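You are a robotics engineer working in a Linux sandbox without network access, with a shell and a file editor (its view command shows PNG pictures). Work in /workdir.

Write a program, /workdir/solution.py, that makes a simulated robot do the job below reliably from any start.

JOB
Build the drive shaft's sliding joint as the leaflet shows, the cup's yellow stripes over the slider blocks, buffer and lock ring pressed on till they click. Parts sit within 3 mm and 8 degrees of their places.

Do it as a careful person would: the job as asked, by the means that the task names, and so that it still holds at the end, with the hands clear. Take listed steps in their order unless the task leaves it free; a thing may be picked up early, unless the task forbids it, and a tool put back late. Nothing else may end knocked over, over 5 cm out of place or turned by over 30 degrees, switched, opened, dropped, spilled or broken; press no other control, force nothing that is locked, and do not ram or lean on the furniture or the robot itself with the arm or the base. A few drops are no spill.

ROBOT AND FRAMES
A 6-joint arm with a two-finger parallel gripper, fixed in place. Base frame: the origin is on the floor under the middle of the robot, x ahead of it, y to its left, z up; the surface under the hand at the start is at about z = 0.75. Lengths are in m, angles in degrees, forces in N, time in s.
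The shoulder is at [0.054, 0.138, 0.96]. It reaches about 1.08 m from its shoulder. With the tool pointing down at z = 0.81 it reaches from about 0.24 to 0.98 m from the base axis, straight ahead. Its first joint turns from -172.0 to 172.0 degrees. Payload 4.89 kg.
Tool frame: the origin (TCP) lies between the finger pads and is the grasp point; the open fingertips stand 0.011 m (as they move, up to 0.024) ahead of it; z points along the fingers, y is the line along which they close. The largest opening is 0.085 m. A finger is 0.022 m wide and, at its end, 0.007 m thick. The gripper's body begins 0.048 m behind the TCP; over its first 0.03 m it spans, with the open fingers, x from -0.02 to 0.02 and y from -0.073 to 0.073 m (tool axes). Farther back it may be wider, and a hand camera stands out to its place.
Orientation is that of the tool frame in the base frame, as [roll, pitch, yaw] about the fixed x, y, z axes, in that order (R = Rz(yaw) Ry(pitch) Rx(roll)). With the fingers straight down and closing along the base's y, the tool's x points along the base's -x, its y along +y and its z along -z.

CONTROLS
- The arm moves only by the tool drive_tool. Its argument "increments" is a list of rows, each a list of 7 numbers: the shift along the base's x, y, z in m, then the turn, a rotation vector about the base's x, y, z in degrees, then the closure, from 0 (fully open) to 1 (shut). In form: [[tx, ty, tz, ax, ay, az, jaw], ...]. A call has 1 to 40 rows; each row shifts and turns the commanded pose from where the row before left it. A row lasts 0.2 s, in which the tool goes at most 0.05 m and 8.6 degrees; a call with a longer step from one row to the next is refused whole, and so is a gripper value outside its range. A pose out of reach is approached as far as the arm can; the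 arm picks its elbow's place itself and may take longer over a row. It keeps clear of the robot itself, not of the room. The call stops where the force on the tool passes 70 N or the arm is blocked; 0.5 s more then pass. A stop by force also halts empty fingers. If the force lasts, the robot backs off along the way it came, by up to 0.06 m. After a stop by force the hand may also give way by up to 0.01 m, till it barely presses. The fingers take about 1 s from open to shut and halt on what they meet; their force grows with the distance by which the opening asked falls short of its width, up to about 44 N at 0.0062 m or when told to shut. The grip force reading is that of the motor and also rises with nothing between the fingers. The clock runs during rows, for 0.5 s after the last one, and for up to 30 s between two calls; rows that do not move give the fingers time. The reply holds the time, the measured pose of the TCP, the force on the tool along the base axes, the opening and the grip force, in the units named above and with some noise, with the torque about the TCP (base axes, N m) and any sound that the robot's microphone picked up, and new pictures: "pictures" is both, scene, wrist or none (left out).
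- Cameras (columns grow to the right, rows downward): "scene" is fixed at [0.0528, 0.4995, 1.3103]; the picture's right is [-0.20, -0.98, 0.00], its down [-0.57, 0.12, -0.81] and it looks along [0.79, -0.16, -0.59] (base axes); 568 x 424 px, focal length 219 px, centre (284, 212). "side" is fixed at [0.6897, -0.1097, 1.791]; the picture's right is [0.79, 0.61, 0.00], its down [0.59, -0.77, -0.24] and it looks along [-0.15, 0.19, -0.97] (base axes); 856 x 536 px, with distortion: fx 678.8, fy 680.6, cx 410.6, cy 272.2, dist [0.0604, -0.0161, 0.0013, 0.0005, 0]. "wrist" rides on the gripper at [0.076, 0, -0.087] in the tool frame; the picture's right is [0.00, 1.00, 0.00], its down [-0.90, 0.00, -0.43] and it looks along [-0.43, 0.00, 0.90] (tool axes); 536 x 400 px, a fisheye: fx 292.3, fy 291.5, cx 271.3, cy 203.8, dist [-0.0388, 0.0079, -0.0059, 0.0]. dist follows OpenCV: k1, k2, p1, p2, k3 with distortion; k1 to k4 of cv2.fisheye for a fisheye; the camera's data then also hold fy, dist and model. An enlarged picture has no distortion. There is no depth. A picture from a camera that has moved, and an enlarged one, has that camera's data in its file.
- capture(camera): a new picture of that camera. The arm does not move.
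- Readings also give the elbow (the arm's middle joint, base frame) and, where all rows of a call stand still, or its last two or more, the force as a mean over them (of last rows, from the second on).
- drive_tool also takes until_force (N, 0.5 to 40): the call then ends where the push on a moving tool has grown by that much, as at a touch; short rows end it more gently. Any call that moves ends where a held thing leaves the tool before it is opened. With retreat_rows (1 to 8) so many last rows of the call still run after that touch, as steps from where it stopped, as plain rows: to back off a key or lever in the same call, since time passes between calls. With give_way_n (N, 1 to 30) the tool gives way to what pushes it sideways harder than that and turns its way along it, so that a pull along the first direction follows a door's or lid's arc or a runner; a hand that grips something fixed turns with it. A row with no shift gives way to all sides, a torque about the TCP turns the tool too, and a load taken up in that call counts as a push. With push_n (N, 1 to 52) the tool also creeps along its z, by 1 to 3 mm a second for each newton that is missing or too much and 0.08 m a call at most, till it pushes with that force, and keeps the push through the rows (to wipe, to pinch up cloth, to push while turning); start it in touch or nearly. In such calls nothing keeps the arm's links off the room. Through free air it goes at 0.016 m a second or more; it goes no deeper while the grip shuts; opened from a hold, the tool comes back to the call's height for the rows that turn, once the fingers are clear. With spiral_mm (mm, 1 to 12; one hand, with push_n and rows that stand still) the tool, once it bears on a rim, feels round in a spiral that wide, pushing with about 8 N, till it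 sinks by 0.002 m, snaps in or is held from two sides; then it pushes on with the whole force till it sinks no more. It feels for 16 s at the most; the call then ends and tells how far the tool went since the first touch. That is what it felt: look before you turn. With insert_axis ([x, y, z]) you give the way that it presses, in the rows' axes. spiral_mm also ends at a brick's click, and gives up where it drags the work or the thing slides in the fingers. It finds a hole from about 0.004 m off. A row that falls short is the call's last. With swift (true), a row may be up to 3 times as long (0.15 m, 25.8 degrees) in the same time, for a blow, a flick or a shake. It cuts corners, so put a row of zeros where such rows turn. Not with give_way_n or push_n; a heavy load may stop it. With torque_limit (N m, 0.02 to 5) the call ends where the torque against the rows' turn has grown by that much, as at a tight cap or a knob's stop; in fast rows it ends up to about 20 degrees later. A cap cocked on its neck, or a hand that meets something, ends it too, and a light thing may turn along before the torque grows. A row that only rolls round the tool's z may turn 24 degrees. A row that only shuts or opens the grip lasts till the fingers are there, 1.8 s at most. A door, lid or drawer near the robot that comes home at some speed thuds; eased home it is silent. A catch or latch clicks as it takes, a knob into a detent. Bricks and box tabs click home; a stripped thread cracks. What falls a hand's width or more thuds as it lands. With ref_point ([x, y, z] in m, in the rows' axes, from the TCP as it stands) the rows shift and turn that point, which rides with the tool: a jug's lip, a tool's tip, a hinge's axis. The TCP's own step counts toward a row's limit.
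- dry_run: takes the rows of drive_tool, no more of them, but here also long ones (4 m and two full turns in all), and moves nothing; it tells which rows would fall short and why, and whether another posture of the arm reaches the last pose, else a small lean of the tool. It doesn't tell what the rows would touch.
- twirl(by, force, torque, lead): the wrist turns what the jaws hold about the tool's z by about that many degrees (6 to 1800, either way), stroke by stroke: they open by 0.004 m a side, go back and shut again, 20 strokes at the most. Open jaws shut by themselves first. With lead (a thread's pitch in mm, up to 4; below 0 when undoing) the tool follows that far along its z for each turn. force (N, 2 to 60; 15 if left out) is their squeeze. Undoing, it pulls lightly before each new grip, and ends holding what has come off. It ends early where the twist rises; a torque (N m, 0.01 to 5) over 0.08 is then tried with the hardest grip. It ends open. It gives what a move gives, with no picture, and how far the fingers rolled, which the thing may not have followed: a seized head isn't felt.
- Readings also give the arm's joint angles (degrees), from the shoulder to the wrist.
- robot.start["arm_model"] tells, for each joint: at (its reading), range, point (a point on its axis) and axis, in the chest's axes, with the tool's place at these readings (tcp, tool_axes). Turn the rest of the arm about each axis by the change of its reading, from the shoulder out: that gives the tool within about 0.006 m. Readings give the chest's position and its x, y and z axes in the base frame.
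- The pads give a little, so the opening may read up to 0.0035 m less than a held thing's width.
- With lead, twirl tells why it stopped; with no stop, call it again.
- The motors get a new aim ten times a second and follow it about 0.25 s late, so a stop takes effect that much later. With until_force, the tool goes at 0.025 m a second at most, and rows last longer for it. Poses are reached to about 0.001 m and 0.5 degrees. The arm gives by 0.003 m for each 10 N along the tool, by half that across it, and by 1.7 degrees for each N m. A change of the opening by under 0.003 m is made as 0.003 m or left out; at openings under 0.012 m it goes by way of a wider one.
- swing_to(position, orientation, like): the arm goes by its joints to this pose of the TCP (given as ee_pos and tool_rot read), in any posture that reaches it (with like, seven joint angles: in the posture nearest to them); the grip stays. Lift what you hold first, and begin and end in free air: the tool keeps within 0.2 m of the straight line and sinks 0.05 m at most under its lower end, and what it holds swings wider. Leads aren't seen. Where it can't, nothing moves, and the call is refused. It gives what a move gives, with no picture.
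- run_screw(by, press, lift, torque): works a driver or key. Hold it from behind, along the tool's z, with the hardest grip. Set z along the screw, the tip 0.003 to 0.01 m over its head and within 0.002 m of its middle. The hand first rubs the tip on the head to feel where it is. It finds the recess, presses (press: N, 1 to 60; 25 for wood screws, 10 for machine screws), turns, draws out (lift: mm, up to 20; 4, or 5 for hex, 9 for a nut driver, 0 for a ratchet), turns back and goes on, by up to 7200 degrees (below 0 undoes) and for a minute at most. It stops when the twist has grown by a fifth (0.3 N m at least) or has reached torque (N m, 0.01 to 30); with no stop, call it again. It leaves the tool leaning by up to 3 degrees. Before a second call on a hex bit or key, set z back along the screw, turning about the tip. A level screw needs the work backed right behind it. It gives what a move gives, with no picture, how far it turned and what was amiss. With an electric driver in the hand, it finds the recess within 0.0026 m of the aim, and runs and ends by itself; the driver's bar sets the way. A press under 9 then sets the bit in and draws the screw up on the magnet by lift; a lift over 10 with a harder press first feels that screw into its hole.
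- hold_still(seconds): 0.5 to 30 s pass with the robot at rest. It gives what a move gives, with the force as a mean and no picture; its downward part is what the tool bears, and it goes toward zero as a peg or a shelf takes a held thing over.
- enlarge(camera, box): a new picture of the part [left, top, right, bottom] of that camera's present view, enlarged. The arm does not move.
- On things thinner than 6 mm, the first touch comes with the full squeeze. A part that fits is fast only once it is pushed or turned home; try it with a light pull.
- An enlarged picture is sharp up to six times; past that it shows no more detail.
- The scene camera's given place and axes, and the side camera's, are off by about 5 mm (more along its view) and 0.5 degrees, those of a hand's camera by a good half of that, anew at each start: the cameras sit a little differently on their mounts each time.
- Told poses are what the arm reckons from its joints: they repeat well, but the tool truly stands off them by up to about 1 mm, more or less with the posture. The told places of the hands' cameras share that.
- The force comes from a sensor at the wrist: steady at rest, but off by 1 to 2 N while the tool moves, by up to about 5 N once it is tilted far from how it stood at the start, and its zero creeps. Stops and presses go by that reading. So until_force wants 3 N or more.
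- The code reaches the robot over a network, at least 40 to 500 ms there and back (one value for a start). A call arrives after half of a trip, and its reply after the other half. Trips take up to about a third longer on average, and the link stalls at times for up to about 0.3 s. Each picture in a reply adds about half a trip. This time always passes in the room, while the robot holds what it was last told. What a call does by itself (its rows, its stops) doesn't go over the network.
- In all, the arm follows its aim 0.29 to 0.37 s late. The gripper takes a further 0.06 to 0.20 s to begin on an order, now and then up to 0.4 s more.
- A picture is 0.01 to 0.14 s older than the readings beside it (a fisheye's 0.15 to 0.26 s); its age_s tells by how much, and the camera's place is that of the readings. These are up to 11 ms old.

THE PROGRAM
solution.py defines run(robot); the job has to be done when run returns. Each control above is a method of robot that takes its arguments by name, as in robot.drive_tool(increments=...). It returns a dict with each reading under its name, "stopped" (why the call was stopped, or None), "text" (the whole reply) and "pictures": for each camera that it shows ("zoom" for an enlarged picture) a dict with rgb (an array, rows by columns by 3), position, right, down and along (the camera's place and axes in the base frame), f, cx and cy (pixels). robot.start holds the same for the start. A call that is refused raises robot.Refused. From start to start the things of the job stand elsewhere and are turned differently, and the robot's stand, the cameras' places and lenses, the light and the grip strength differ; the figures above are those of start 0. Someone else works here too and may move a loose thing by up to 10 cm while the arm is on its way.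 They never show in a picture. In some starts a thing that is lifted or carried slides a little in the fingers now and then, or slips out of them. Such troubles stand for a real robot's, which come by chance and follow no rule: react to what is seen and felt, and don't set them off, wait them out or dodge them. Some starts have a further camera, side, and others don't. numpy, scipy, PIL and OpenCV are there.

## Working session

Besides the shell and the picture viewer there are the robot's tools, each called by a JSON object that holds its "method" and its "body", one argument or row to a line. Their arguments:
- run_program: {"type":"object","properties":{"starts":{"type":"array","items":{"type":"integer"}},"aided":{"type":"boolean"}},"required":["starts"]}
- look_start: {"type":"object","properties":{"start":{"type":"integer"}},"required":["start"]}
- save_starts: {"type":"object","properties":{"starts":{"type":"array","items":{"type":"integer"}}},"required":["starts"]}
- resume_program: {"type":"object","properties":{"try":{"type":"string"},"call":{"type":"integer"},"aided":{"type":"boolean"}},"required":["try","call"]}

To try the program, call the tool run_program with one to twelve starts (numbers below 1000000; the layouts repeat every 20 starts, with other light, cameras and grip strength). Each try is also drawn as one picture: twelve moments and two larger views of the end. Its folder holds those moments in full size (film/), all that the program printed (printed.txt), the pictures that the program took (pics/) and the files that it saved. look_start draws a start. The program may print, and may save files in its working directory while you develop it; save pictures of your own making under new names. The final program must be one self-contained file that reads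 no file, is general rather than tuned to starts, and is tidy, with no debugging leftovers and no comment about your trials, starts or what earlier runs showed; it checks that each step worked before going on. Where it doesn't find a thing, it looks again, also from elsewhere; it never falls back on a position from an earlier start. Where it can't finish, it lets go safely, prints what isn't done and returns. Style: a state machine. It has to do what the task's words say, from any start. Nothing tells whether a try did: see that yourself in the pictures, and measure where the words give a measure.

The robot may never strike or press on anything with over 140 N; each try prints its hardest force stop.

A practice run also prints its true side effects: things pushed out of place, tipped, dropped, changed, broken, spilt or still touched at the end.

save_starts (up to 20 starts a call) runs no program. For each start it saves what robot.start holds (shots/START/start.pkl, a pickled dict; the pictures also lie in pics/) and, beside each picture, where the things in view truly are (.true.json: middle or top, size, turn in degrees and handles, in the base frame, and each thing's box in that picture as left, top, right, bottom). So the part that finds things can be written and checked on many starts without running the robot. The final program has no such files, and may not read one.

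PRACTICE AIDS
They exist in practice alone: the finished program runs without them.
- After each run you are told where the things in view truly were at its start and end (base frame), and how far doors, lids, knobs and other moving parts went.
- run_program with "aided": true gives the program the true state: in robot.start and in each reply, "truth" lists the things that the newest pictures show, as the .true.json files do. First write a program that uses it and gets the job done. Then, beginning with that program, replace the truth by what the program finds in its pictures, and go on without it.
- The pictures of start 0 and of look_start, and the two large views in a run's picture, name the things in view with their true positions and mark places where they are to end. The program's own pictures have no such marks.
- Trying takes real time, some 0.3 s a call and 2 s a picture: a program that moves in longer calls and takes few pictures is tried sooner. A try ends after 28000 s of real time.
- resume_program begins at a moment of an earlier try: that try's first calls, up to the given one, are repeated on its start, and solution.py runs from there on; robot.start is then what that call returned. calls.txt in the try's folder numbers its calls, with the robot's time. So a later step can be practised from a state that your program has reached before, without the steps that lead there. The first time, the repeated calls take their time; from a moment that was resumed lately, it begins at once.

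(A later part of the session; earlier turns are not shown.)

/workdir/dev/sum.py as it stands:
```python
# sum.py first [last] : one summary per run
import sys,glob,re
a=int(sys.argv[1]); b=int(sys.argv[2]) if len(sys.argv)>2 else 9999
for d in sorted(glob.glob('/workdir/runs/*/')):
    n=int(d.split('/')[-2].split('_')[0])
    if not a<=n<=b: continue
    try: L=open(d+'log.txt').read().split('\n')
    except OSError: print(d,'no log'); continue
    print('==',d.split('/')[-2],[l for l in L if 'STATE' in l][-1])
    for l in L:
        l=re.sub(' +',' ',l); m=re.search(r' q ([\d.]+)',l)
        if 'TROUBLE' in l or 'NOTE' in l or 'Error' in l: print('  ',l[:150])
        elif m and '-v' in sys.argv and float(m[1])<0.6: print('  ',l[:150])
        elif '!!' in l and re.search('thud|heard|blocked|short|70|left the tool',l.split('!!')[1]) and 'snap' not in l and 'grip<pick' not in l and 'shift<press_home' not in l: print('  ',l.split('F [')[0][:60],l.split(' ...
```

{"method": "run_program", "body": {
  "starts": [8,9,11,12,13,14,15,16,17,18,19,2],
  "aided": true
}}

```text
start 8: the program ran to its end; ended at 720 s after 387 calls; force stops 0; side effects: none; picture: runs/033_start8/film.png
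truly, at the start (base frame, m): rubber boot middle [0.51, 0.236, 0.775], turned 167.0 degrees; cross pin middle [0.631, 0.405, 0.765], turned -90.0 degrees; slider block middle [0.559, 0.122, 0.758], turned -160.0 degrees; slider block middle [0.713, 0.34, 0.758], turned -177.0 degrees; striped drive cup middle [0.762, 0.026, 0.79], turned 117.0 degrees; boot band middle [0.769, 0.233, 0.754], turned 124.0 degrees; stub bearing middle [0.58, 0.019, 0.756], turned -100.0 degrees; end buffer middle [0.67, 0.226, 0.756], turned 3.0 degrees; lock ring middle [0.735, -0.15, 0.764], turned -90.0 degrees
truly, at the end (base frame, m): rubber boot middle [0.68, 0.13, 0.83], turned 136.0 degrees; cross pin middle [0.68, 0.13, 0.871], turned 91.0 degrees; slider block middle [0.679, 0.146, 0.87], turned 91.0 degrees; slider block middle [0.68, 0.114, 0.87], turned -91.0 degrees; striped drive cup middle [0.68, 0.13, 0.887], turned -89.0 degrees; boot band middle [0.68, 0.13, 0.851], turned 14.0 degrees; stub bearing middle [0.68, 0.13, 0.911], turned -101.0 degrees; end buffer middle [0.68, 0.13, 0.889], turned 60.0 degrees; lock ring middle [0.68, 0.13, 0.919], turned -80.0 degrees; drive shaft leaflet middle [0.951, 0.17, 0.883], turned -86.0 degrees
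The sliding joint is assembled.

start 9: the program ran to its end; ended at 664 s after 307 calls; force stops 0; side effects: none; picture: runs/033_start9/film.png
truly, at the start (base frame, m): rubber boot middle [0.451, 0.065, 0.775], turned 178.0 degrees; cross pin middle [0.531, 0.305, 0.765], turned -90.0 degrees; slider block middle [0.609, 0.119, 0.758], turned -39.0 degrees; slider block middle [0.661, 0.341, 0.758], turned -148.0 degrees; striped drive cup middle [0.7, 0.048, 0.79], turned 52.0 degrees; boot band middle [0.715, 0.204, 0.754], turned -170.0 degrees; stub bearing middle [0.511, -0.111, 0.756], turned 173.0 degrees; end buffer middle [0.663, -0.127, 0.756], turned 38.0 degrees; lock ring middle [0.635, -0.25, 0.764], turned -90.0 degrees; drive shaft leaflet middle [0.869, 0.03, 0.883], turned -90.0 degrees
truly, at the end (base frame, m): rubber boot middle [0.581, 0.03, 0.83], turned 175.0 degrees; cross pin middle [0.58, 0.03, 0.871], turned 92.0 degrees; slider block middle [0.581, 0.014, 0.87], turned 90.0 degrees; slider block middle [0.58, 0.046, 0.87], turned 90.0 degrees; striped drive cup middle [0.7, 0.048, 0.79], turned 52.0 degrees; boot band middle [0.715, 0.204, 0.754], turned -170.0 degrees; stub bearing middle [0.511, -0.111, 0.756], turned 174.0 degrees; end buffer middle [0.547, -0.119, 0.76], turned -170.0 degrees; lock ring middle [0.635, -0.25, 0.764], turned -90.0 degrees; drive shaft leaflet middle [0.869, 0.03, 0.883], turned -90.0 degrees
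Stopped: something is in the way at the buffer. Not fitted: buffer, cup, band, bearing, lock ring.

start 11: the program ran to its end; ended at 574 s after 249 calls; force stops 0; side effects: none; picture: runs/033_start11/film.png
truly, at the start (base frame, m): rubber boot middle [0.746, 0.288, 0.775], turned 127.0 degrees; cross pin middle [0.531, 0.255, 0.765], turned -90.0 degrees; slider block middle [0.629, 0.074, 0.758], turned 59.0 degrees; slider block middle [0.484, 0.119, 0.758], turned 74.0 degrees; striped drive cup middle [0.446, -0.167, 0.79], turned 112.0 degrees; boot band middle [0.482, 0.037, 0.754], turned 90.0 degrees; stub bearing middle [0.727, -0.097, 0.756], turned 87.0 degrees; end buffer middle [0.7, -0.017, 0.756], turned -135.0 degrees; lock ring middle [0.635, -0.3, 0.764], turned -90.0 degrees; drive shaft leaflet middle [0.869, -0.02, 0.883], turned -90.0 degrees
truly, at the end (base frame, m): rubber boot middle [0.596, -0.014, 0.896], turned 98.0 degrees; cross pin middle [0.531, 0.255, 0.765], turned -90.0 degrees; slider block middle [0.629, 0.074, 0.758], turned 59.0 degrees; slider block middle [0.484, 0.119, 0.758], turned 74.0 degrees; striped drive cup middle [0.446, -0.167, 0.79], turned 112.0 degrees; boot band middle [0.482, 0.037, 0.754], turned 90.0 degrees; stub bearing middle [0.727, -0.097, 0.756], turned 87.0 degrees; end buffer middle [0.7, -0.017, 0.756], turned -135.0 degrees; lock ring middle [0.635, -0.3, 0.764], turned -90.0 degrees; red lens middle [0.605, 0.475, 0.776], turned -90.0 degrees; amber lens middle [0.505, 0.475, 0.776], turned -90.0 degrees; white lens middle [0.525, 0.568, 0.776], turned -90.0 degrees; wire guard middle [0.705, 0.63, 0.782], turned -90.0 degrees; tail lamp leaflet middle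 [0.869, 0.78, 0.883], turned -90.0 degrees; reflector middle [0.488, 0.82, 0.757], turned -90.0 degrees
Stopped: the boot is not where it was. Not fitted: boot, cross pin, left slider block, right slider block, buffer, cup, band, bearing, lock ring.

start 12: the program ran to its end; ended at 744 s after 384 calls; force stops 0; side effects: none; picture: runs/033_start12/film.png
truly, at the start (base frame, m): rubber boot middle [0.546, 0.06, 0.775], turned 97.0 degrees; cross pin middle [0.68, 0.307, 0.765], turned -89.0 degrees; slider block middle [0.853, 0.292, 0.758], turned 75.0 degrees; slider block middle [0.816, 0.141, 0.758], turned -83.0 degrees; striped drive cup middle [0.737, 0.173, 0.79], turned -103.0 degrees; boot band middle [0.639, -0.028, 0.754], turned -85.0 degrees; stub bearing middle [0.859, 0.06, 0.756], turned -154.0 degrees; end buffer middle [0.861, 0.172, 0.756], turned 81.0 degrees; lock ring middle [0.785, -0.25, 0.764], turned -90.0 degrees
truly, at the end (base frame, m): rubber boot middle [0.73, 0.03, 0.83], turned 85.0 degrees; cross pin middle [0.73, 0.03, 0.871], turned 91.0 degrees; slider block middle [0.731, 0.014, 0.87], turned 89.0 degrees; slider block middle [0.73, 0.046, 0.87], turned 90.0 degrees; striped drive cup middle [0.731, 0.03, 0.887], turned -89.0 degrees; boot band middle [0.73, 0.03, 0.851], turned 46.0 degrees; stub bearing middle [0.731, 0.03, 0.911], turned -134.0 degrees; end buffer middle [0.73, 0.03, 0.889], turned 75.0 degrees; lock ring middle [0.731, 0.03, 0.919], turned -70.0 degrees; drive shaft leaflet middle [1.019, 0.03, 0.883], turned -90.0 degrees
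The sliding joint is assembled.

start 13: the program ran to its end; ended at 868 s after 407 calls; force stops 0; side effects: none; picture: runs/033_start13/film.png
truly, at the start (base frame, m): rubber boot middle [0.603, -0.055, 0.775], turned -48.0 degrees; cross pin middle [0.631, 0.305, 0.765], turned -90.0 degrees; slider block middle [0.643, 0.152, 0.758], turned -7.0 degrees; slider block middle [0.681, 0.196, 0.758], turned -104.0 degrees; striped drive cup middle [0.616, -0.174, 0.79], turned -32.0 degrees; boot band middle [0.692, -0.092, 0.754], turned -91.0 degrees; stub bearing middle [0.788, -0.182, 0.756], turned 68.0 degrees; end buffer middle [0.778, -0.072, 0.756], turned -160.0 degrees; lock ring middle [0.735, -0.25, 0.764], turned -90.0 degrees
truly, at the end (base frame, m): rubber boot middle [0.68, 0.03, 0.83], turned 79.0 degrees; cross pin middle [0.68, 0.03, 0.871], turned 91.0 degrees; slider block middle [0.68, 0.014, 0.87], turned 89.0 degrees; slider block middle [0.68, 0.046, 0.87], turned 90.0 degrees; striped drive cup middle [0.68, 0.031, 0.887], turned -89.0 degrees; boot band middle [0.68, 0.03, 0.851], turned -62.0 degrees; stub bearing middle [0.68, 0.03, 0.911], turned 78.0 degrees; end buffer middle [0.68, 0.03, 0.889], turned -150.0 degrees; lock ring middle [0.68, 0.031, 0.919], turned -73.0 degrees; drive shaft leaflet middle [0.962, 0.017, 0.883], turned -89.0 degrees
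The sliding joint is assembled.

start 14: the program ran to its end; ended at 339 s after 163 calls; force stops 0; side effects: none; picture: runs/033_start14/film.png
truly, at the start (base frame, m): rubber boot middle [0.665, 0.43, 0.775], turned -163.0 degrees; cross pin middle [0.581, 0.455, 0.765], turned -90.0 degrees; slider block middle [0.574, 0.318, 0.758], turned -170.0 degrees; slider block middle [0.534, 0.168, 0.758], turned -122.0 degrees; striped drive cup middle [0.692, 0.015, 0.79], turned 56.0 degrees; boot band middle [0.736, 0.191, 0.754], turned 67.0 degrees; stub bearing middle [0.475, 0.186, 0.756], turned -19.0 degrees; end buffer middle [0.73, -0.063, 0.756], turned -21.0 degrees; lock ring middle [0.685, -0.1, 0.764], turned -90.0 degrees
truly, at the end (base frame, m): rubber boot middle [0.776, 0.237, 0.778], turned -116.0 degrees; cross pin middle [0.581, 0.455, 0.765], turned -90.0 degrees; slider block middle [0.574, 0.318, 0.758], turned -170.0 degrees; slider block middle [0.534, 0.168, 0.758], turned -122.0 degrees; striped drive cup middle [0.692, 0.015, 0.79], turned 56.0 degrees; boot band middle [0.745, 0.185, 0.754], turned 66.0 degrees; stub bearing middle [0.475, 0.186, 0.756], turned -19.0 degrees; end buffer middle [0.73, -0.063, 0.756], turned -21.0 degrees; lock ring middle [0.685, -0.1, 0.764], turned -90.0 degrees; drive shaft leaflet middle [0.895, 0.085, 0.883], turned -89.0 degrees
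Stopped: the boot is not where it was. Not fitted: boot, cross pin, left slider block, right slider block, buffer, cup, band, bearing, lock ring.

start 15: the program ran to its end; ended at 701 s after 353 calls; force stops 0; side effects: none; picture: runs/033_start15/film.png
truly, at the start (base frame, m): rubber boot middle [0.67, 0.008, 0.775], turned 60.0 degrees; cross pin middle [0.531, 0.255, 0.765], turned -90.0 degrees; slider block middle [0.717, 0.105, 0.758], turned 40.0 degrees; slider block middle [0.592, 0.298, 0.758], turned -52.0 degrees; striped drive cup middle [0.514, -0.411, 0.79], turned -78.0 degrees; boot band middle [0.542, 0.17, 0.754], turned -94.0 degrees; stub bearing middle [0.723, -0.357, 0.756], turned 136.0 degrees; end buffer middle [0.611, 0.084, 0.756], turned -41.0 degrees; lock ring middle [0.635, -0.3, 0.764], turned -90.0 degrees
truly, at the end (base frame, m): rubber boot middle [0.58, -0.019, 0.83], turned 89.0 degrees; cross pin middle [0.58, -0.02, 0.871], turned 92.0 degrees; slider block middle [0.579, -0.004, 0.87], turned -90.0 degrees; slider block middle [0.581, -0.036, 0.87], turned 90.0 degrees; striped drive cup middle [0.58, -0.019, 0.887], turned -88.0 degrees; boot band middle [0.58, -0.019, 0.851], turned -116.0 degrees; stub bearing middle [0.58, -0.019, 0.911], turned 165.0 degrees; end buffer middle [0.58, -0.02, 0.889], turned -54.0 degrees; lock ring middle [0.58, -0.019, 0.919], turned -61.0 degrees; drive shaft leaflet middle [0.851, 0.042, 0.883], turned -92.0 degrees
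The sliding joint is assembled.

start 16: the program ran to its end; ended at 521 s after 231 calls; force stops 0; side effects: none; picture: runs/033_start16/film.png
truly, at the start (base frame, m): rubber boot middle [0.461, 0.196, 0.775], turned 130.0 degrees; cross pin middle [0.581, 0.405, 0.765], turned -90.0 degrees; slider block middle [0.732, 0.117, 0.758], turned 20.0 degrees; slider block middle [0.611, 0.266, 0.758], turned -132.0 degrees; striped drive cup middle [0.751, 0.063, 0.79], turned 98.0 degrees; boot band middle [0.422, 0.468, 0.754], turned -157.0 degrees; stub bearing middle [0.519, -0.145, 0.756], turned 149.0 degrees; end buffer middle [0.747, 0.235, 0.756], turned 59.0 degrees; lock ring middle [0.685, -0.15, 0.764], turned -90.0 degrees
truly, at the end (base frame, m): rubber boot middle [0.63, 0.13, 0.83], turned 100.0 degrees; cross pin middle [0.63, 0.131, 0.871], turned 88.0 degrees; slider block middle [0.732, 0.117, 0.758], turned 20.0 degrees; slider block middle [0.631, 0.146, 0.87], turned 90.0 degrees; striped drive cup middle [0.755, 0.054, 0.79], turned 97.0 degrees; boot band middle [0.422, 0.468, 0.754], turned -157.0 degrees; stub bearing middle [0.519, -0.145, 0.756], turned 149.0 degrees; end buffer middle [0.747, 0.235, 0.756], turned 59.0 degrees; lock ring middle [0.685, -0.15, 0.764], turned -90.0 degrees; drive shaft leaflet middle [0.914, 0.113, 0.883], turned -91.0 degrees
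Stopped: something is in the way at the right slider block. Not fitted: right slider block, buffer, cup, band, bearing, lock ring.

start 17: the program ran to its end; ended at 787 s after 409 calls; force stops 0; side effects: none; picture: runs/033_start17/film.png
truly, at the start (base frame, m): rubber boot middle [0.543, 0.278, 0.775], turned -4.0 degrees; cross pin middle [0.629, 0.456, 0.765], turned -90.0 degrees; slider block middle [0.742, 0.288, 0.758], turned 165.0 degrees; slider block middle [0.773, 0.274, 0.758], turned 29.0 degrees; striped drive cup middle [0.737, 0.039, 0.79], turned -102.0 degrees; boot band middle [0.898, 0.501, 0.754], turned -67.0 degrees; stub bearing middle [0.63, -0.09, 0.756], turned -31.0 degrees; end buffer middle [0.781, -0.039, 0.756], turned -136.0 degrees; lock ring middle [0.735, -0.1, 0.764], turned -90.0 degrees
truly, at the end (base frame, m): rubber boot middle [0.68, 0.18, 0.83], turned -35.0 degrees; cross pin middle [0.68, 0.18, 0.871], turned 91.0 degrees; slider block middle [0.681, 0.164, 0.87], turned -90.0 degrees; slider block middle [0.68, 0.196, 0.87], turned -90.0 degrees; striped drive cup middle [0.68, 0.18, 0.887], turned -88.0 degrees; boot band middle [0.68, 0.181, 0.851], turned 133.0 degrees; stub bearing middle [0.68, 0.18, 0.911], turned -21.0 degrees; end buffer middle [0.68, 0.18, 0.889], turned -124.0 degrees; lock ring middle [0.68, 0.18, 0.919], turned -79.0 degrees; drive shaft leaflet middle [0.963, 0.115, 0.883], turned -91.0 degrees
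The sliding joint is assembled.

start 18: the program ran to its end; ended at 665 s after 356 calls; force stops 0; side effects: none; picture: runs/033_start18/film.png
truly, at the start (base frame, m): rubber boot middle [0.708, -0.011, 0.775], turned -17.0 degrees; cross pin middle [0.581, 0.405, 0.765], turned -90.0 degrees; slider block middle [0.687, 0.266, 0.758], turned -42.0 degrees; slider block middle [0.735, 0.262, 0.758], turned -20.0 degrees; striped drive cup middle [0.529, 0.123, 0.79], turned -83.0 degrees; boot band middle [0.571, 0.272, 0.754], turned -36.0 degrees; stub bearing middle [0.884, -0.157, 0.756], turned 1.0 degrees; end buffer middle [0.767, 0.201, 0.756], turned -148.0 degrees; lock ring middle [0.685, -0.15, 0.764], turned -90.0 degrees
truly, at the end (base frame, m): rubber boot middle [0.63, 0.13, 0.83], turned -16.0 degrees; cross pin middle [0.63, 0.13, 0.871], turned 91.0 degrees; slider block middle [0.63, 0.146, 0.87], turned -90.0 degrees; slider block middle [0.631, 0.114, 0.87], turned 90.0 degrees; striped drive cup middle [0.63, 0.13, 0.887], turned -88.0 degrees; boot band middle [0.63, 0.13, 0.851], turned -66.0 degrees; stub bearing middle [0.63, 0.13, 0.911], turned -49.0 degrees; end buffer middle [0.63, 0.13, 0.889], turned -145.0 degrees; lock ring middle [0.63, 0.13, 0.919], turned -80.0 degrees; drive shaft leaflet middle [0.919, 0.13, 0.883], turned -90.0 degrees
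The sliding joint is assembled.

start 19: the program ran to its end; ended at 772 s after 377 calls; force stops 0; side effects: none; picture: runs/033_start19/film.png
truly, at the start (base frame, m): rubber boot middle [0.436, 0.109, 0.775], turned 99.0 degrees; cross pin middle [0.581, 0.355, 0.765], turned -90.0 degrees; slider block middle [0.703, 0.159, 0.758], turned 33.0 degrees; slider block middle [0.526, 0.342, 0.758], turned 47.0 degrees; striped drive cup middle [0.736, 0.025, 0.79], turned -153.0 degrees; boot band middle [0.551, 0.255, 0.754], turned -42.0 degrees; stub bearing middle [0.712, -0.058, 0.756], turned -88.0 degrees; end buffer middle [0.527, -0.02, 0.756], turned 55.0 degrees; lock ring middle [0.685, -0.2, 0.764], turned -90.0 degrees; drive shaft leaflet middle [0.905, 0.173, 0.883], turned -91.0 degrees
truly, at the end (base frame, m): rubber boot middle [0.63, 0.079, 0.83], turned 79.0 degrees; cross pin middle [0.63, 0.08, 0.871], turned 92.0 degrees; slider block middle [0.629, 0.096, 0.87], turned 90.0 degrees; slider block middle [0.631, 0.064, 0.87], turned 90.0 degrees; striped drive cup middle [0.63, 0.079, 0.887], turned -89.0 degrees; boot band middle [0.63, 0.079, 0.851], turned -73.0 degrees; stub bearing middle [0.63, 0.079, 0.911], turned -78.0 degrees; end buffer middle [0.63, 0.08, 0.889], turned 55.0 degrees; lock ring middle [0.63, 0.079, 0.919], turned -69.0 degrees; drive shaft leaflet middle [0.905, 0.173, 0.883], turned -91.0 degrees
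The sliding joint is assembled.

start 2: the program ran to its end; ended at 742 s after 376 calls; force stops 0; side effects: none; picture: runs/033_start2/film.png
truly, at the start (base frame, m): rubber boot middle [0.776, -0.15, 0.775], turned 131.0 degrees; cross pin middle [0.662, -0.23, 0.765], turned -135.0 degrees; slider block middle [0.556, -0.393, 0.758], turned -109.0 degrees; slider block middle [0.533, -0.362, 0.758], turned -170.0 degrees; striped drive cup middle [0.684, -0.407, 0.79], turned -89.0 degrees; boot band middle [0.792, -0.274, 0.754], turned 172.0 degrees; stub bearing middle [0.566, -0.526, 0.756], turned 145.0 degrees; end buffer middle [0.452, -0.556, 0.756], turned 22.0 degrees; lock ring middle [0.343, -0.697, 0.764], turned -135.0 degrees
truly, at the end (base frame, m): rubber boot middle [0.502, -0.459, 0.83], turned 45.0 degrees; cross pin middle [0.502, -0.46, 0.871], turned 47.0 degrees; slider block middle [0.491, -0.471, 0.87], turned 45.0 degrees; slider block middle [0.513, -0.448, 0.87], turned -134.0 degrees; striped drive cup middle [0.503, -0.459, 0.887], turned -133.0 degrees; boot band middle [0.503, -0.459, 0.851], turned 107.0 degrees; stub bearing middle [0.503, -0.459, 0.911], turned 99.0 degrees; end buffer middle [0.502, -0.46, 0.889], turned 39.0 degrees; lock ring middle [0.503, -0.459, 0.919], turned -110.0 degrees; drive shaft leaflet middle [0.622, -0.705, 0.883], turned -135.0 degrees
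The sliding joint is assembled.
```

```bash
cd /workdir; cp -r src keep/src_v2b; python3 dev/sum.py 33 | cut -c1-150
```

```text
== 033_start11 [248] STATE give_up boot t569 cpu63
   [85] TROUBLE Setback the boot slipped out of the fingers
   [112] TROUBLE Setback the boot has moved
   [129] TROUBLE Setback the fingers missed the boot
   [144] TROUBLE Setback the fingers missed the boot
   [156] TROUBLE Setback the fingers missed the boot
   [175] TROUBLE Setback the boot slipped out of the fingers
   [222] TROUBLE Setback the boot is not where it was
   [235] TROUBLE Setback the boot is not where it was
   [248] TROUBLE Setback the boot is not where it was
== 033_start12 [383] STATE finish  t741 cpu29
   [126] TROUBLE Setback the left slider block does not sit well in the fingers
   [251] NOTE blocks [ -0.7 16.3 120.6] [ 0.5 -15.9 120.3] rolls -0.1 -0.9 line 92.0
   [346] . shift<unload<press_home [ 0.8 -0.7 191. ] [180.0, 0.  stopped in row 6: the held thing left the tool; the commanded pose is now the m
== 033_start13 [406] STATE finish  t865 cpu35
   [82] TROUBLE Setback the boot slipped out of the fingers
   [84] . grip<recover [ 3. 0.4 198.3] [-179.9, -3.2, 179.9]   heard: thud
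   [274] NOTE blocks [ -0.6 16.5 120.5] [ -0.2 -16.5 120.2] rolls 0.2 1.0 line 90.8
== 033_start14 [162] STATE give_up boot t334 cpu53
   [85] TROUBLE Setback the boot slipped out of the fingers
   [87] . grip<recover [ 0.5 -0.2 196.8] [-179.9, 0.7, 179.8]   heard: thud
   [99] TROUBLE Setback the fingers missed the boot
   [108] TROUBLE Setback the boot is not where it was
   [117] TROUBLE Setback the boot is not where it was
   [126] TROUBLE Setback the boot is not where it was
   [135] TROUBLE Setback the boot is not where it was
   [144] TROUBLE Setback the boot is not where it was
   [153] TROUBLE Setback the boot is not where it was
   [162] TROUBLE Setback the boot is not where it was
== 033_start15 [352] STATE finish  t698 cpu26
   [211] . shift<unload<press_home [ -0.4 0.3 169.1] [-179.8, 0  stopped in row 6: the held thing left the tool; the commanded pose is now the m
   [220] NOTE blocks [ -0.6 15.9 120.4] [ 0.6 -16.3 120.6] rolls 0.8 -1.2 line 92.1
== 033_start16 [230] STATE give_up right slider block t517 cpu22
   [163] TROUBLE Setback something is in the way at the right slider block
   [172] TROUBLE Setback something is in the way at the right slider block
   [180] TROUBLE Setback something is in the way at the right slider block
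   [188] TROUBLE Setback something is in the way at the right slider block
   [196] TROUBLE Setback something is in the way at the right slider block
   [204] TROUBLE Setback something is in the way at the right slider block
   [214] TROUBLE Setback something is in the way at the right slider block
   [222] TROUBLE Setback something is in the way at the right slider block
   [230] TROUBLE Setback something is in the way at the right slider block
== 033_start17 [408] STATE finish  t784 cpu30
   [102] TROUBLE Setback something is in the way at the cross pin
   [174] TROUBLE Setback the right slider block does not sit well in the fingers
   [177] . follow<travel<set_down [ -17.3 -107.6 41. ] [179.8,   stopped in row 25: the held thing left the tool; the commanded pose is now the 
   [177] TROUBLE Setback the arm was stopped: stopped in row 25: the held thing left the tool; the commanded pose is now the measured one
   [270] NOTE blocks [ -0.7 16.5 120.6] [ 0.6 -16.1 120.7] rolls 0.4 -0.8 line 92.3
== 033_start18 [355] STATE finish  t662 cpu27
   [224] NOTE blocks [ -0.4 16.3 120.4] [ 0.2 -16.4 120.4] rolls -0.4 0.5 line 91.1
== 033_start19 [376] STATE finish  t769 cpu26
   [230] NOTE blocks [ -0.4 16. 120.5] [ 0.5 -16.1 120.5] rolls 1.2 -0.7 line 91.7
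== 033_start2 [375] STATE finish  t739 cpu26
   [231] NOTE blocks [ -0.4 16. 120.5] [ 0.8 -16.2 120.3] rolls 0.5 -0.8 line 92.1
== 033_start8 [386] STATE finish  t717 cpu29
   [164] TROUBLE Setback the right slider block does not sit well in the fingers
   [252] NOTE blocks [ -0.3 16.1 120.3] [ 0.5 -16.1 120.7] rolls -0.1 -0.8 line 91.5
== 033_start9 [306] STATE give_up buffer t661 cpu37
   [173] TROUBLE Setback the right slider block does not sit well in the fingers
   [233] . follow<travel<seat_part [ 35.9 -67.2 182. ] [179.9,   heard: thud | stopped in row 19: the held thing left the tool; the commanded po
   [233] TROUBLE Setback the arm was stopped: stopped in row 19: the held thing left the tool; the commanded pose is now the measured one
   [247] TROUBLE Setback something is in the way at the buffer
   [256] TROUBLE Setback something is in the way at the buffer
   [263] TROUBLE Setback something is in the way at the buffer
   [272] TROUBLE Setback something is in the way at the buffer
   [280] TROUBLE Setback something is in the way at the buffer
   [290] TROUBLE Setback something is in the way at the buffer
   [297] TROUBLE Setback something is in the way at the buffer
   [306] TROUBLE Setback something is in the way at the buffer
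```

```bash
cd /workdir && wc -l src/*.py && cat src/a_core.py
```

```text
  288 src/a_core.py
  370 src/b_vision.py
  108 src/c_find.py
  269 src/d_parts.py
  743 src/e_job.py
 1778 total
"""Builds the drive shaft's sliding joint as its leaflet shows.

Order: boot, cross pin, two slider blocks, buffer, cup, band, bearing, lock ring.
The hand camera is calibrated on the fixture. Every part is found by its colour, measured by
fitting its edges, measured again in the hand, fitted by feel, and checked in a picture.
Lengths are in metres and angles in radians unless a name says otherwise.
"""
import functools
import itertools
import math

import cv2
import numpy as np
from scipy.ndimage import maximum_filter1d
from scipy.spatial.transform import Rotation

MM = 1e-3
DEG = math.pi / 180
EX, EY, EZ = np.eye(3)

# The hand, in the tool frame.
TOOL_DOWN = np.diag([-1.0, 1.0, -1.0])
CAMERA_AT = np.array([76.5, 0.0, -86.6]) * MM
CAMERA_AXES = np.array([[0, 1, 0], [-0.9023, 0, -0.4311], [-0.4311, 0, 0.9023]]).T
FULL_OPENING = 85 * MM
PAD_HALF_WIDTH = 11 * MM
FINGER_THICKNESS = 7 * MM


class Setback(Exception):
    """A step did not go as planned; it may be tried again."""


class Impasse(Exception):
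    """The job cannot be finished."""


# ---------------------------------------------------------------- geometry

def turn(vector):
    return cv2.Rodrigues(np.asarray(vector, float))[0]


def turn_vector(matrix):
    return Rotation.from_matrix(matrix).as_rotvec()


def unit(vector):
    return vector / (np.linalg.norm(vector, axis=-1, keepdims=True) + 1e-12)


def wrap(angle, period=2 * math.pi):
    return (angle + period / 2) % period - period / 2


def heading(vector):
    return math.atan2(vector[1], vector[0])


def level(angle):
    """The horizontal unit vector with this heading."""
    return np.array([math.cos(angle), math.sin(angle), 0.0])


def angle_between(a, b):
    return math.atan2(np.linalg.norm(np.cross(a, b)), np.dot(a, b))


def align(a, b):
    """The least rotation that takes direction a to direction b."""
    return turn(unit(np.cross(a, b)) * angle_between(a, b))


class Pose:
    """A place p and axes R."""

    def __init__(self, p=(0, 0, 0), R=None):
        self.p = np.array(p, float)
        self.R = np.eye(3) if R is None else np.array(R, float)

    def __matmul__(self, other):
        return Pose(self.out(other.p), self.R @ other.R)

    def inverse(self):
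        return Pose(-self.p @ self.R, self.R.T)

    def out(self, points):
        return np.asarray(points) @ self.R.T + self.p

    def into(self, points):
        return (np.asarray(points) - self.p) @ self.R

    def shifted(self, by):
        return Pose(self.p + by, self.R)

    def turned(self, vector, about=None):
        about = self.p if about is None else about
        return Pose(about + turn(vector) @ (self.p - about), turn(vector) @ self.R)


def hand_axes(yaw, pitch=0.0):
    """Fingers down, the camera looking towards yaw; pitch swings the fingers that way."""
    return turn(EZ * yaw) @ turn(-EY * pitch) @ TOOL_DOWN


def hand_yaw(axes):
    return heading(np.cross(axes[:, 1], EZ))


def hand_pitch(axes):
    return math.atan2(-axes[2, 0], -axes[2, 2])


def tip_reach(opening):
    """How far the fingertips stand ahead of the TCP."""
    return MM * np.interp(opening / MM, [0, 10, 20, 28, 42, 52, 60, 70, 85],
                          [24.0, 24.4, 24.1, 23.6, 22.3, 20.6, 18.9, 16.3, 11.0])


# ---------------------------------------------------------------- the arm

class Arm:
    """Moves the tool and keeps track of its commanded and its measured pose."""

    def __init__(self, robot):
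        self.robot = robot
        self.jaw = 0.0
        self.clicks = 0
        self._read(robot.start)
        self.aim = Pose(self.pose.p, self.pose.R)
        model = robot.start["arm_model"]
        points = np.array(model["point"]) + robot.start["chest position"]
        self.pivot = points[0]
        self.side_offset = np.dot(points[5] - points[0], model["axis"][1])
        self.hand_length = points[5][2] - self.pose.p[2]
        self.wrist_length = np.linalg.norm(points[6][:2] - points[5][:2])
        self.stretch = sum(np.linalg.norm(np.cross(points[k + 1] - points[k], model["axis"][1]))
                           for k in (2, 3))

    def _read(self, reply):
        self.reply = reply
        axes = Rotation.from_euler("xyz", reply["tool_rot"], degrees=True).as_matrix()
        self.pose = Pose(reply["ee_pos"], axes)
        self.force = np.array(reply.get("mean force", reply["ft_force"]))
        self.opening = reply["gripper_width"]
        heard = reply["text"].partition("heard:")[2].partition("\n")[0]
        self.clicks += "snap" in heard or "click" in heard

    @property
    def asked(self):
        """The opening that the fingers were last told to take."""
        return FULL_OPENING * (1 - self.jaw)

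    @property
    def gripping(self):
        return self.opening > self.asked + 0.6 * MM and self.reply["gripper_force"] > 1.5

    def _base_turn(self, wrist):
        offset = wrist[:2] - self.pivot[:2]
        return heading(offset) - math.asin(min(1, self.side_offset / np.linalg.norm(offset)))

    def _wrist_yaw(self, pose):
        """The hand's yaw, unwrapped so that it lies within the last joint's range."""
        base = self._wrist(pose)[0]
        return base + wrap(hand_yaw(pose.R) - base)

    def _wrist(self, pose):
        """The heading of the arm's plane, and the middles of the wrist's outer and inner joint."""
        outer = pose.p - self.hand_length * pose.R[:, 2]
        base = self._base_turn(outer)
        return base, outer, outer - self.wrist_length * unit(np.cross(pose.R[:, 2], level(base + math.pi / 2)))

    def wrist_points(self, pose):
        """Points under the wrist and the end of the forearm."""
        base, outer, inner = self._wrist(pose)
        joints = np.array([outer, inner, inner - self.side_offset * level(base + math.pi / 2)])
        return (joints[:, None] + 60 * MM * np.array([EX, -EX, EY, -EY, -EZ / 2]) - 30 * MM * EZ).reshape(-1, 3)

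    def reach_margin(self, pose):
        """By how much the arm could stretch beyond this pose; below zero it is out of reach."""
        base, outer, inner = self._wrist(pose)
        if angle_between(outer - inner, -pose.R[:, 0]) > 160 * DEG:
            return -1.0
        span = math.hypot(np.dot(inner - self.pivot, level(base)), inner[2] - self.pivot[2])
        return min(self.stretch - 10 * MM - span, span - 0.09)

    def outward(self, point):
        """The heading from the arm's foot to a point."""
        return heading(point - self.pivot)

    def within_reach(self, pose):
        """The pose, moved towards or away from the arm's foot as far as it needs to be."""
        way = level(self.outward(pose.p)) * (-1 if np.linalg.norm((pose.p - self.pivot)[:2]) > 0.55 else 1)
        for shift in np.arange(0, 0.35, 0.01):
            if self.reach_margin(pose.shifted(way * shift)) > 0:
                return pose.shifted(way * shift)
        return pose

    def drive(self, poses, settle=0, **options):
        """One row for each pose. Tells whether the call was stopped."""
        rows, last = [], self.aim
        for pose in poses:
            rows.append([*(pose.p - last.p), *(turn_vector(pose.R @ last.R.T) / DEG), self.jaw])
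            last = pose
        rows += [[0.0] * 6 + [self.jaw]] * settle
        rows = np.array(rows, float).tolist()
        for first in range(0, len(rows), 40):
            self._read(self.robot.drive_tool(increments=rows[first:first + 40], **options))
            if self.reply["stopped"]:
                kept = np.allclose(last.R, self.aim.R, atol=1e-6)
                self.aim = Pose(self.pose.p, last.R if kept else self.pose.R)
                return True
        self.aim = last
        return False

    def line(self, start, goal, step=40 * MM, swing=8 * DEG):
        """Poses from start to goal, turning the way that the last joint allows."""
        yaw0, yaw1 = self._wrist_yaw(start), self._wrist_yaw(goal)
        lean0 = turn(-EZ * yaw0) @ start.R
        lean = turn_vector(turn(-EZ * yaw1) @ goal.R @ lean0.T)
        count = max(1, math.ceil(np.linalg.norm(goal.p - start.p) / step - 1e-6),
                    math.ceil(math.hypot(yaw1 - yaw0, np.linalg.norm(lean)) / swing))
        return [Pose(start.p + t * (goal.p - start.p),
                     turn(EZ * (yaw0 + t * (yaw1 - yaw0))) @ turn(t * lean) @ lean0)
                for t in np.arange(1, count + 1) / count]

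    def move(self, *goals, step=40 * MM):
        """A move through free air, with a short dwell at each corner."""
        way = [self.aim]
        for goal in goals:
            way += self.line(way[-1], goal, step) + [goal]
        self.follow(way[1:], step)

    def follow(self, way, step):
        """Goes through free air along poses of which each is turned but little from the last."""
        poses = [self.aim]
        for pose in way:
            count = max(1, math.ceil(np.linalg.norm(pose.p - poses[-1].p) / step - 1e-6))
            poses += [Pose(place, pose.R) for place in np.linspace(poses[-1].p, pose.p, count + 1)[1:]]
        if self.drive(poses[1:], settle=3):
            raise Setback("the arm was stopped: " + self.reply["stopped"])
        if np.linalg.norm(turn_vector(self.pose.R @ self.aim.R.T)) > 1.0 * DEG:
            self.aim = Pose(self.aim.p, self.pose.R)
        if np.abs(self.pose.p - self.aim.p).max() > 1.5 * MM:
            self.aim = Pose(self.pose.p, self.aim.R)

    def place(self, goal, point=np.zeros(3)):
        """A short move that brings a point of the tool frame as near to its goal as the arm can."""
        self.move(goal, step=20 * MM)
        for _ in range(3):
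            error = (goal.out(point) - self.pose.out(point)) / MM
            steps = np.where(np.abs(error) > 0.56, np.round(error), 0) * MM
            if not steps.any():
                break
            self.shift(steps)

    def trim(self, point, goal, way):
        """Brings a point under the tool to its goal, along one way more closely than steps of 1 mm would.

        What whole millimetres leave over is made up by leaning the tool half a degree.
        """
        for _ in range(6):
            lever = self.pose.R @ point
            error = goal - self.pose.p - lever
            if abs(np.dot(error, way)) < 0.25 * MM and np.abs(error).max() < 0.65 * MM:
                break
            whole = np.round(error / MM) * MM
            lean = np.cross(lever, way) * np.dot(error - whole, way) / np.dot(lever, lever)
            self.drive([self.aim.shifted(whole).turned(np.round(2 * lean / DEG) * DEG / 2)], settle=3)

    def shift(self, by, step=20 * MM):
        """A straight move, also in touch with things. Tells whether it was stopped."""
        return self.drive(self.line(self.aim, self.aim.shifted(by), step), settle=3)

    def feel(self, by, force, step=2 * MM):
        """A straight move that ends at a touch. Tells whether it touched."""
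        return self.drive(self.line(self.aim, self.aim.shifted(by), step), until_force=force)

    def grip(self, opening):
        """Drives the fingers to this opening."""
        self.jaw = float(np.clip(1 - opening / FULL_OPENING, 0, 1))
        self.drive([], settle=3)

    def rest(self):
        """Stands still; gives the mean force."""
        self._read(self.robot.hold_still(seconds=0.5))
        return self.force
```

```bash
cd /workdir && cat src/d_parts.py
```

```text
# ---------------------------------------------------------------- the parts and the bench

TIP_CLEARANCE = 0.6 * MM
HOLDER_RADIUS, HOLDER_HEIGHT = 26 * MM, 12.5 * MM
LEVELS = np.array([0, 10, 20, 35, 50, 65, 80, 100, 130, 160, 200, 240, 270]) * MM


class Grasp(Pose):
    """A tool pose on a part, and the hand's pitch at which the part would then be set down."""

    def __init__(self, p, axes, release_pitch):
        super().__init__(p, axes)
        self.release_pitch = release_pitch


def plain_grasp(point, yaw, pitch, opening, tips):
    """The grasp above point with the fingertips' lowest corners at height tips."""
    axes = hand_axes(yaw, pitch)
    along = np.clip(pitch / (35 * DEG) * PAD_HALF_WIDTH, -9 * MM, 9 * MM)
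    height = tips + (PAD_HALF_WIDTH - abs(along)) * abs(math.sin(pitch))
    return Grasp([point[0], point[1], height] - axes @ [along, 0, tip_reach(opening)], axes, pitch)


def lying(angle):
    """Axes with z level, pointing along this heading, and y up."""
    return np.stack([level(angle + math.pi / 2), EZ, level(angle)], 1)


class Part:
    """A round part that stands on the bench as it will sit on the shaft. Sizes in millimetres.

    tips: how far above its foot the fingertips grip it. stand: the height of its holder, if any.
    falls: the tilts at which it may lie after a fall. waist: where along its axis it is then gripped.
    """
    attitude = 0.0

    def __init__(self, name, shape, mark, width, tips, squeeze=10, stand=0, pitches=(0, 18, 32),
                 soft=False, falls=(14,), waist=0):
        self.name, self.shape, self.mark, self.soft = name, shape, mark, soft
        self.width, self.tips, self.squeeze = width * MM, tips * MM, squeeze * MM
        self.stand, self.waist = stand * MM, waist * MM
        self.pitches, self.falls = np.array(pitches) * DEG, np.array(falls) * DEG
        self.pose = self.last_place = self.holder = None
        self.fallen, self.steady = False, True

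    @property
    def middle(self):
        return self.pose.out(self.shape.middle)

    @property
    def corners(self):
        return self.pose.out(self.shape.corners)

    @property
    def askew(self):
        """How far it is tilted from the attitude in which it is taken to be fitted."""
        return abs(angle_between(self.pose.R[:, 2], EZ) - self.attitude)

    def resting(self, place, floor, tilt):
        """Its poses with this tilt, its middle over place, on a floor at that height."""
        if math.sin(tilt) > 0.01:
            angles = np.arange(0, 180 if tilt == self.attitude else 360, 4)
        else:
            angles = [0] if isinstance(self.shape, Round) else np.arange(0, 90, 6)
        poses = []
        for angle in angles:
            axes = turn(EZ * angle * DEG) @ turn(EY * tilt)
            height = floor - (self.shape.corners @ axes[2]).min()
            poses.append(Pose([*(place - axes @ self.shape.middle)[:2], height], axes))
        return poses

    def seen(self, view, pose):
        self.pose = pose

    def yaws(self):
        return np.arange(0, 360, 10) * DEG

    def grasps(self):
        """The grasps from which it can be fitted or, if it leans or has fallen over, put right."""
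        axis = self.pose.R[:, 2]
        if self.askew > 50 * DEG:
            undersides = [heading(-axis)] if self.askew < 120 * DEG else np.arange(0, 360, 30) * DEG
            return self.righting_grasps(undersides)
        point, yaws = self.pose.p, self.yaws()
        if self.askew > 6 * DEG:
            point, yaws = point + 7 * MM * level(heading(axis)), heading(axis) + np.array([0, math.pi])
        return [plain_grasp(point, yaw, pitch, self.width, point[2] + self.tips)
                for pitch in self.pitches for yaw in yaws]

    def righting_grasps(self, undersides):
        """Grasps after which a swing of the hand brings the side that has this heading down.

        The fingers go as deep as they can while they stay off the bench before and after the swing.
        """
        swing = min(self.askew, 90 * DEG)
        waist, grasps = self.pose.out(EZ * self.waist), []
        pitches = np.array([30 * DEG, 30 * DEG - swing])
        for underside in undersides:
            downs = np.array([-EZ, level(underside) * math.sin(swing) - EZ * math.cos(swing)])
            rooms = ((self.corners - waist) @ downs.T).max(0) - TIP_CLEARANCE
            for yaw, (first, second) in [(underside, pitches), (underside + math.pi, pitches[::-1])]:
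                sines, cosines = np.sin([first, second]), np.cos([first, second])
                depths = np.minimum(12 * MM * cosines, rooms - PAD_HALF_WIDTH * np.abs(sines))
                along, deep = np.linalg.solve(np.stack([sines, cosines], 1), depths)
                axes = hand_axes(yaw, first)
                grasps.append(Grasp(waist + axes @ [along, 0, deep - tip_reach(self.width)], axes, second))
        return grasps

    def centred(self, tool, axes):
        """Its pose in the tool frame, with these axes, once the fingers have shut and centred it."""
        held = tool.inverse() @ Pose(self.pose.p, axes)
        held.p[1] -= held.out(self.shape.middle)[1]
        return held

    def in_fingers(self, tool):
        return self.centred(tool, turn(EZ * hand_yaw(tool.R)))

    def gripped_shape(self, opening):
        return Oval(self.shape, min(1.0, opening / self.width)) if self.soft else self.shape


class Cup(Part):
    """The cup; its x axis runs through the yellow stripes."""

    @staticmethod
    def stripe(view, pose):
        """The angle about the cup's axis at which a stripe shows, or None."""
        angles = np.arange(0, 360, 0.5) * DEG
        normals = np.stack([np.cos(angles), np.sin(angles), 0 * angles], 1)
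        points = normals[:, None] * CUP.radius + np.linspace(20, 38, 8)[:, None] * MM * EZ
        facing = (unit(pose.into(view.camera.p) - points) * normals[:, None]).sum(2) > 0.08
        red, green, blue = np.moveaxis(view.sample(view.rgb, view.project(pose.out(points))) + 1.0, -1, 0)
        yellow = (np.minimum(red, 1.2 * green) - blue) / (red + green + blue + 30) > 0.17
        striped = (yellow & facing).mean(1) > 0.6
        return np.angle(np.exp(2j * angles[striped]).sum()) / 2 if striped.sum() > 14 else None

    def seen(self, view, pose):
        angle = self.stripe(view, pose)
        if angle is None:
            angle = heading(pose.into(view.camera.p)) + math.pi / 2
        self.pose = pose @ Pose(R=turn(EZ * angle))

    def yaws(self):
        return heading(self.pose.R[:, 0]) + (np.arange(-20, 21, 10) + [[0], [180]]).ravel() * DEG

    def in_fingers(self, tool):
        return self.centred(tool, self.pose.R)


class Lying(Part):
    """A part that is gripped with its axis level, sticking out ahead of the fingers' middle."""
    attitude = math.pi / 2

    def __init__(self, *details, ahead, **more):
        super().__init__(*details, **more)
        self.ahead = ahead * MM

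    def grasps(self):
        if self.askew > 50 * DEG:
            return self.righting_grasps(heading(self.pose.R[:, 0]) + np.arange(4) * math.pi / 2)
        grasps = []
        for way in (self.pose.R[:, 2], -self.pose.R[:, 2]):
            end = self.pose.p - way * max(0.0, self.ahead - 8 * MM)
            tips = end[2] - self.width / 2 + self.tips
            grasps.append(plain_grasp(self.pose.p - way * self.ahead, heading(way), 0, self.width, tips))
        return grasps

    def in_fingers(self, tool):
        return self.centred(tool, tool.R @ TOOL_DOWN.T @ lying(0))


def hand_points(opening):
    """Points on the outside of the fingers, the gripper and the camera, in the tool frame."""
    tip, half, points = tip_reach(opening), opening / 2, []
    for z, x, y in [(tip, 11, half), (tip, 11, half + 7 * MM), (tip - 12 * MM, 11, half + 9 * MM),
                    (tip - 20 * MM, 14, half + 16 * MM), (tip - 40 * MM, 20, half + 26 * MM),
                    (tip - 55 * MM, 20, min(half + 48 * MM, 73 * MM))]:
        points += [[along, side * y, z] for along in np.linspace(-x, x, 5) * MM for side in (-1, 1)]
    for z, radius, x in [(-78, 45, 0), (-150, 55, 0), (-70, 26, 76), (-95, 30, 76)]:
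        points += [(radius * level(angle) + [x, 0, z]) * MM for angle in np.arange(0, 360, 20) * DEG]
    return np.array(points)


class Bench:
    """A map of how high things stand on the bench."""
    cell, reach = 3 * MM, 0.66

    def __init__(self, fixture, parts):
        self.fixture, self.parts, self.table = fixture, parts, fixture.p[2]
        self.corner = fixture.p[:2] - self.reach
        steps = np.arange(0, 2 * self.reach, self.cell)
        self.grid = np.dstack([*np.meshgrid(*(self.corner[:, None] + steps)), np.full((len(steps),) * 2, self.table)])
        self.others = np.zeros(self.grid.shape[:2], np.float32)
        self.from_edge = np.ones_like(self.others)
        self.shaft_top = SPIGOT_TOP

    def carve(self, overviews):
        """A place is free from the height at which some picture shows bare bench behind it."""
        def shown(material, points):
            return np.max([o.read(material, o.view.project(points)) for o in overviews], 0) > 0.6

        self.others[:] = 0
        taken = shown("seen", self.grid)
        for low, high in zip(LEVELS, LEVELS[1:]):
            taken[taken] = ~shown("bench", self.grid[taken] + EZ * low)
            self.others[taken] = high
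        local = np.abs(self.fixture.into(self.grid))
        self.others[(local[..., :2] < PLATE.half + 8 * MM).all(2)] = 0
        self.others[(local[..., :2] < PLATE.half).all(2)] = 13 * MM
        self.others[(local[..., :2] < [40 * MM, 34 * MM]).all(2)] = 42 * MM

        bare = cv2.morphologyEx(shown("bench", self.grid).astype(np.uint8), cv2.MORPH_OPEN, np.ones((9, 9)))
        top = max(cv2.findContours(bare, cv2.RETR_EXTERNAL, cv2.CHAIN_APPROX_SIMPLE)[0], key=cv2.contourArea)
        self.from_edge = self.room(cv2.fillConvexPoly(0 * bare, cv2.convexHull(top), 1))
        self.others[(self.from_edge == 0) & (self.distance(np.zeros(2)) > 0.5)] = 0.5

    def room(self, free):
        """How far it is from each cell to the nearest that is not free."""
        return cv2.distanceTransform(free.astype(np.uint8), cv2.DIST_L2, 5) * self.cell

    def distance(self, point):
        return np.linalg.norm(self.grid[..., :2] - point[:2], axis=2)

    def at(self, values, points):
        cells = np.clip(np.round((points[..., :2] - self.corner) / self.cell), 0, len(values) - 1).astype(int)
        return values[cells[..., 1], cells[..., 0]]

    def account_for(self, part):
        """Takes a part that has been recognised, and its holder, out of the other things."""
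        reach = 0.6 * part.shape.span + 6 * MM
        if not part.fallen and part.corners[:, 2].min() > self.table + 6 * MM:
            part.holder, reach = part.middle, 40 * MM
        self.others[(self.distance(part.middle) < reach) & (self.distance(self.fixture.p) > 60 * MM)] = 0

    def heights(self, without=None):
        """The map with all known things on it, but for one part and the holder that it lies in."""
        heights = self.others.copy()
        heights[self.distance(self.fixture.p) < 33 * MM] = self.shaft_top
        for part in self.parts:
            if part.holder is not None and (part is not without or part.fallen):
                heights = np.maximum(heights, HOLDER_HEIGHT * (self.distance(part.holder) < HOLDER_RADIUS))
            if part.pose is not None and part is not without:
                cells = np.round((part.corners[:, :2] - self.corner) / self.cell).astype(np.int32)
                patch = cv2.fillConvexPoly(0 * heights, cv2.convexHull(cells), part.corners[:, 2].max() - self.table)
                heights = np.maximum(heights, patch)
        return heights.astype(np.float32)

    def widen(self, heights, margin):
        size = 2 * round(margin / self.cell) + 1
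        wide = cv2.dilate(heights, cv2.getStructuringElement(cv2.MORPH_ELLIPSE, (size, size)))
        return wide + margin * (wide > 0)

    def depths(self, heights, points):
        """How far each point reaches down into the things on the map."""
        return self.table + self.at(heights, points) - points[:, 2]

    def clash(self, heights, points):
        return float(np.clip(self.depths(heights, points), 0, 20 * MM).sum())

    def bare_around(self, part, place, radius):
        return not self.heights(without=part)[self.distance(place) < radius].any()

    def free_spots(self, near, radius):
        """Places with the bench bare for this radius, well in from its edge, the nearest first."""
        free = (self.room(self.heights() == 0) > radius) & (self.from_edge > 0.16)
        spots = self.grid[::8, ::8][free[::8, ::8]]
        return spots[np.argsort(np.linalg.norm((spots - near)[:, :2], axis=1))]
```

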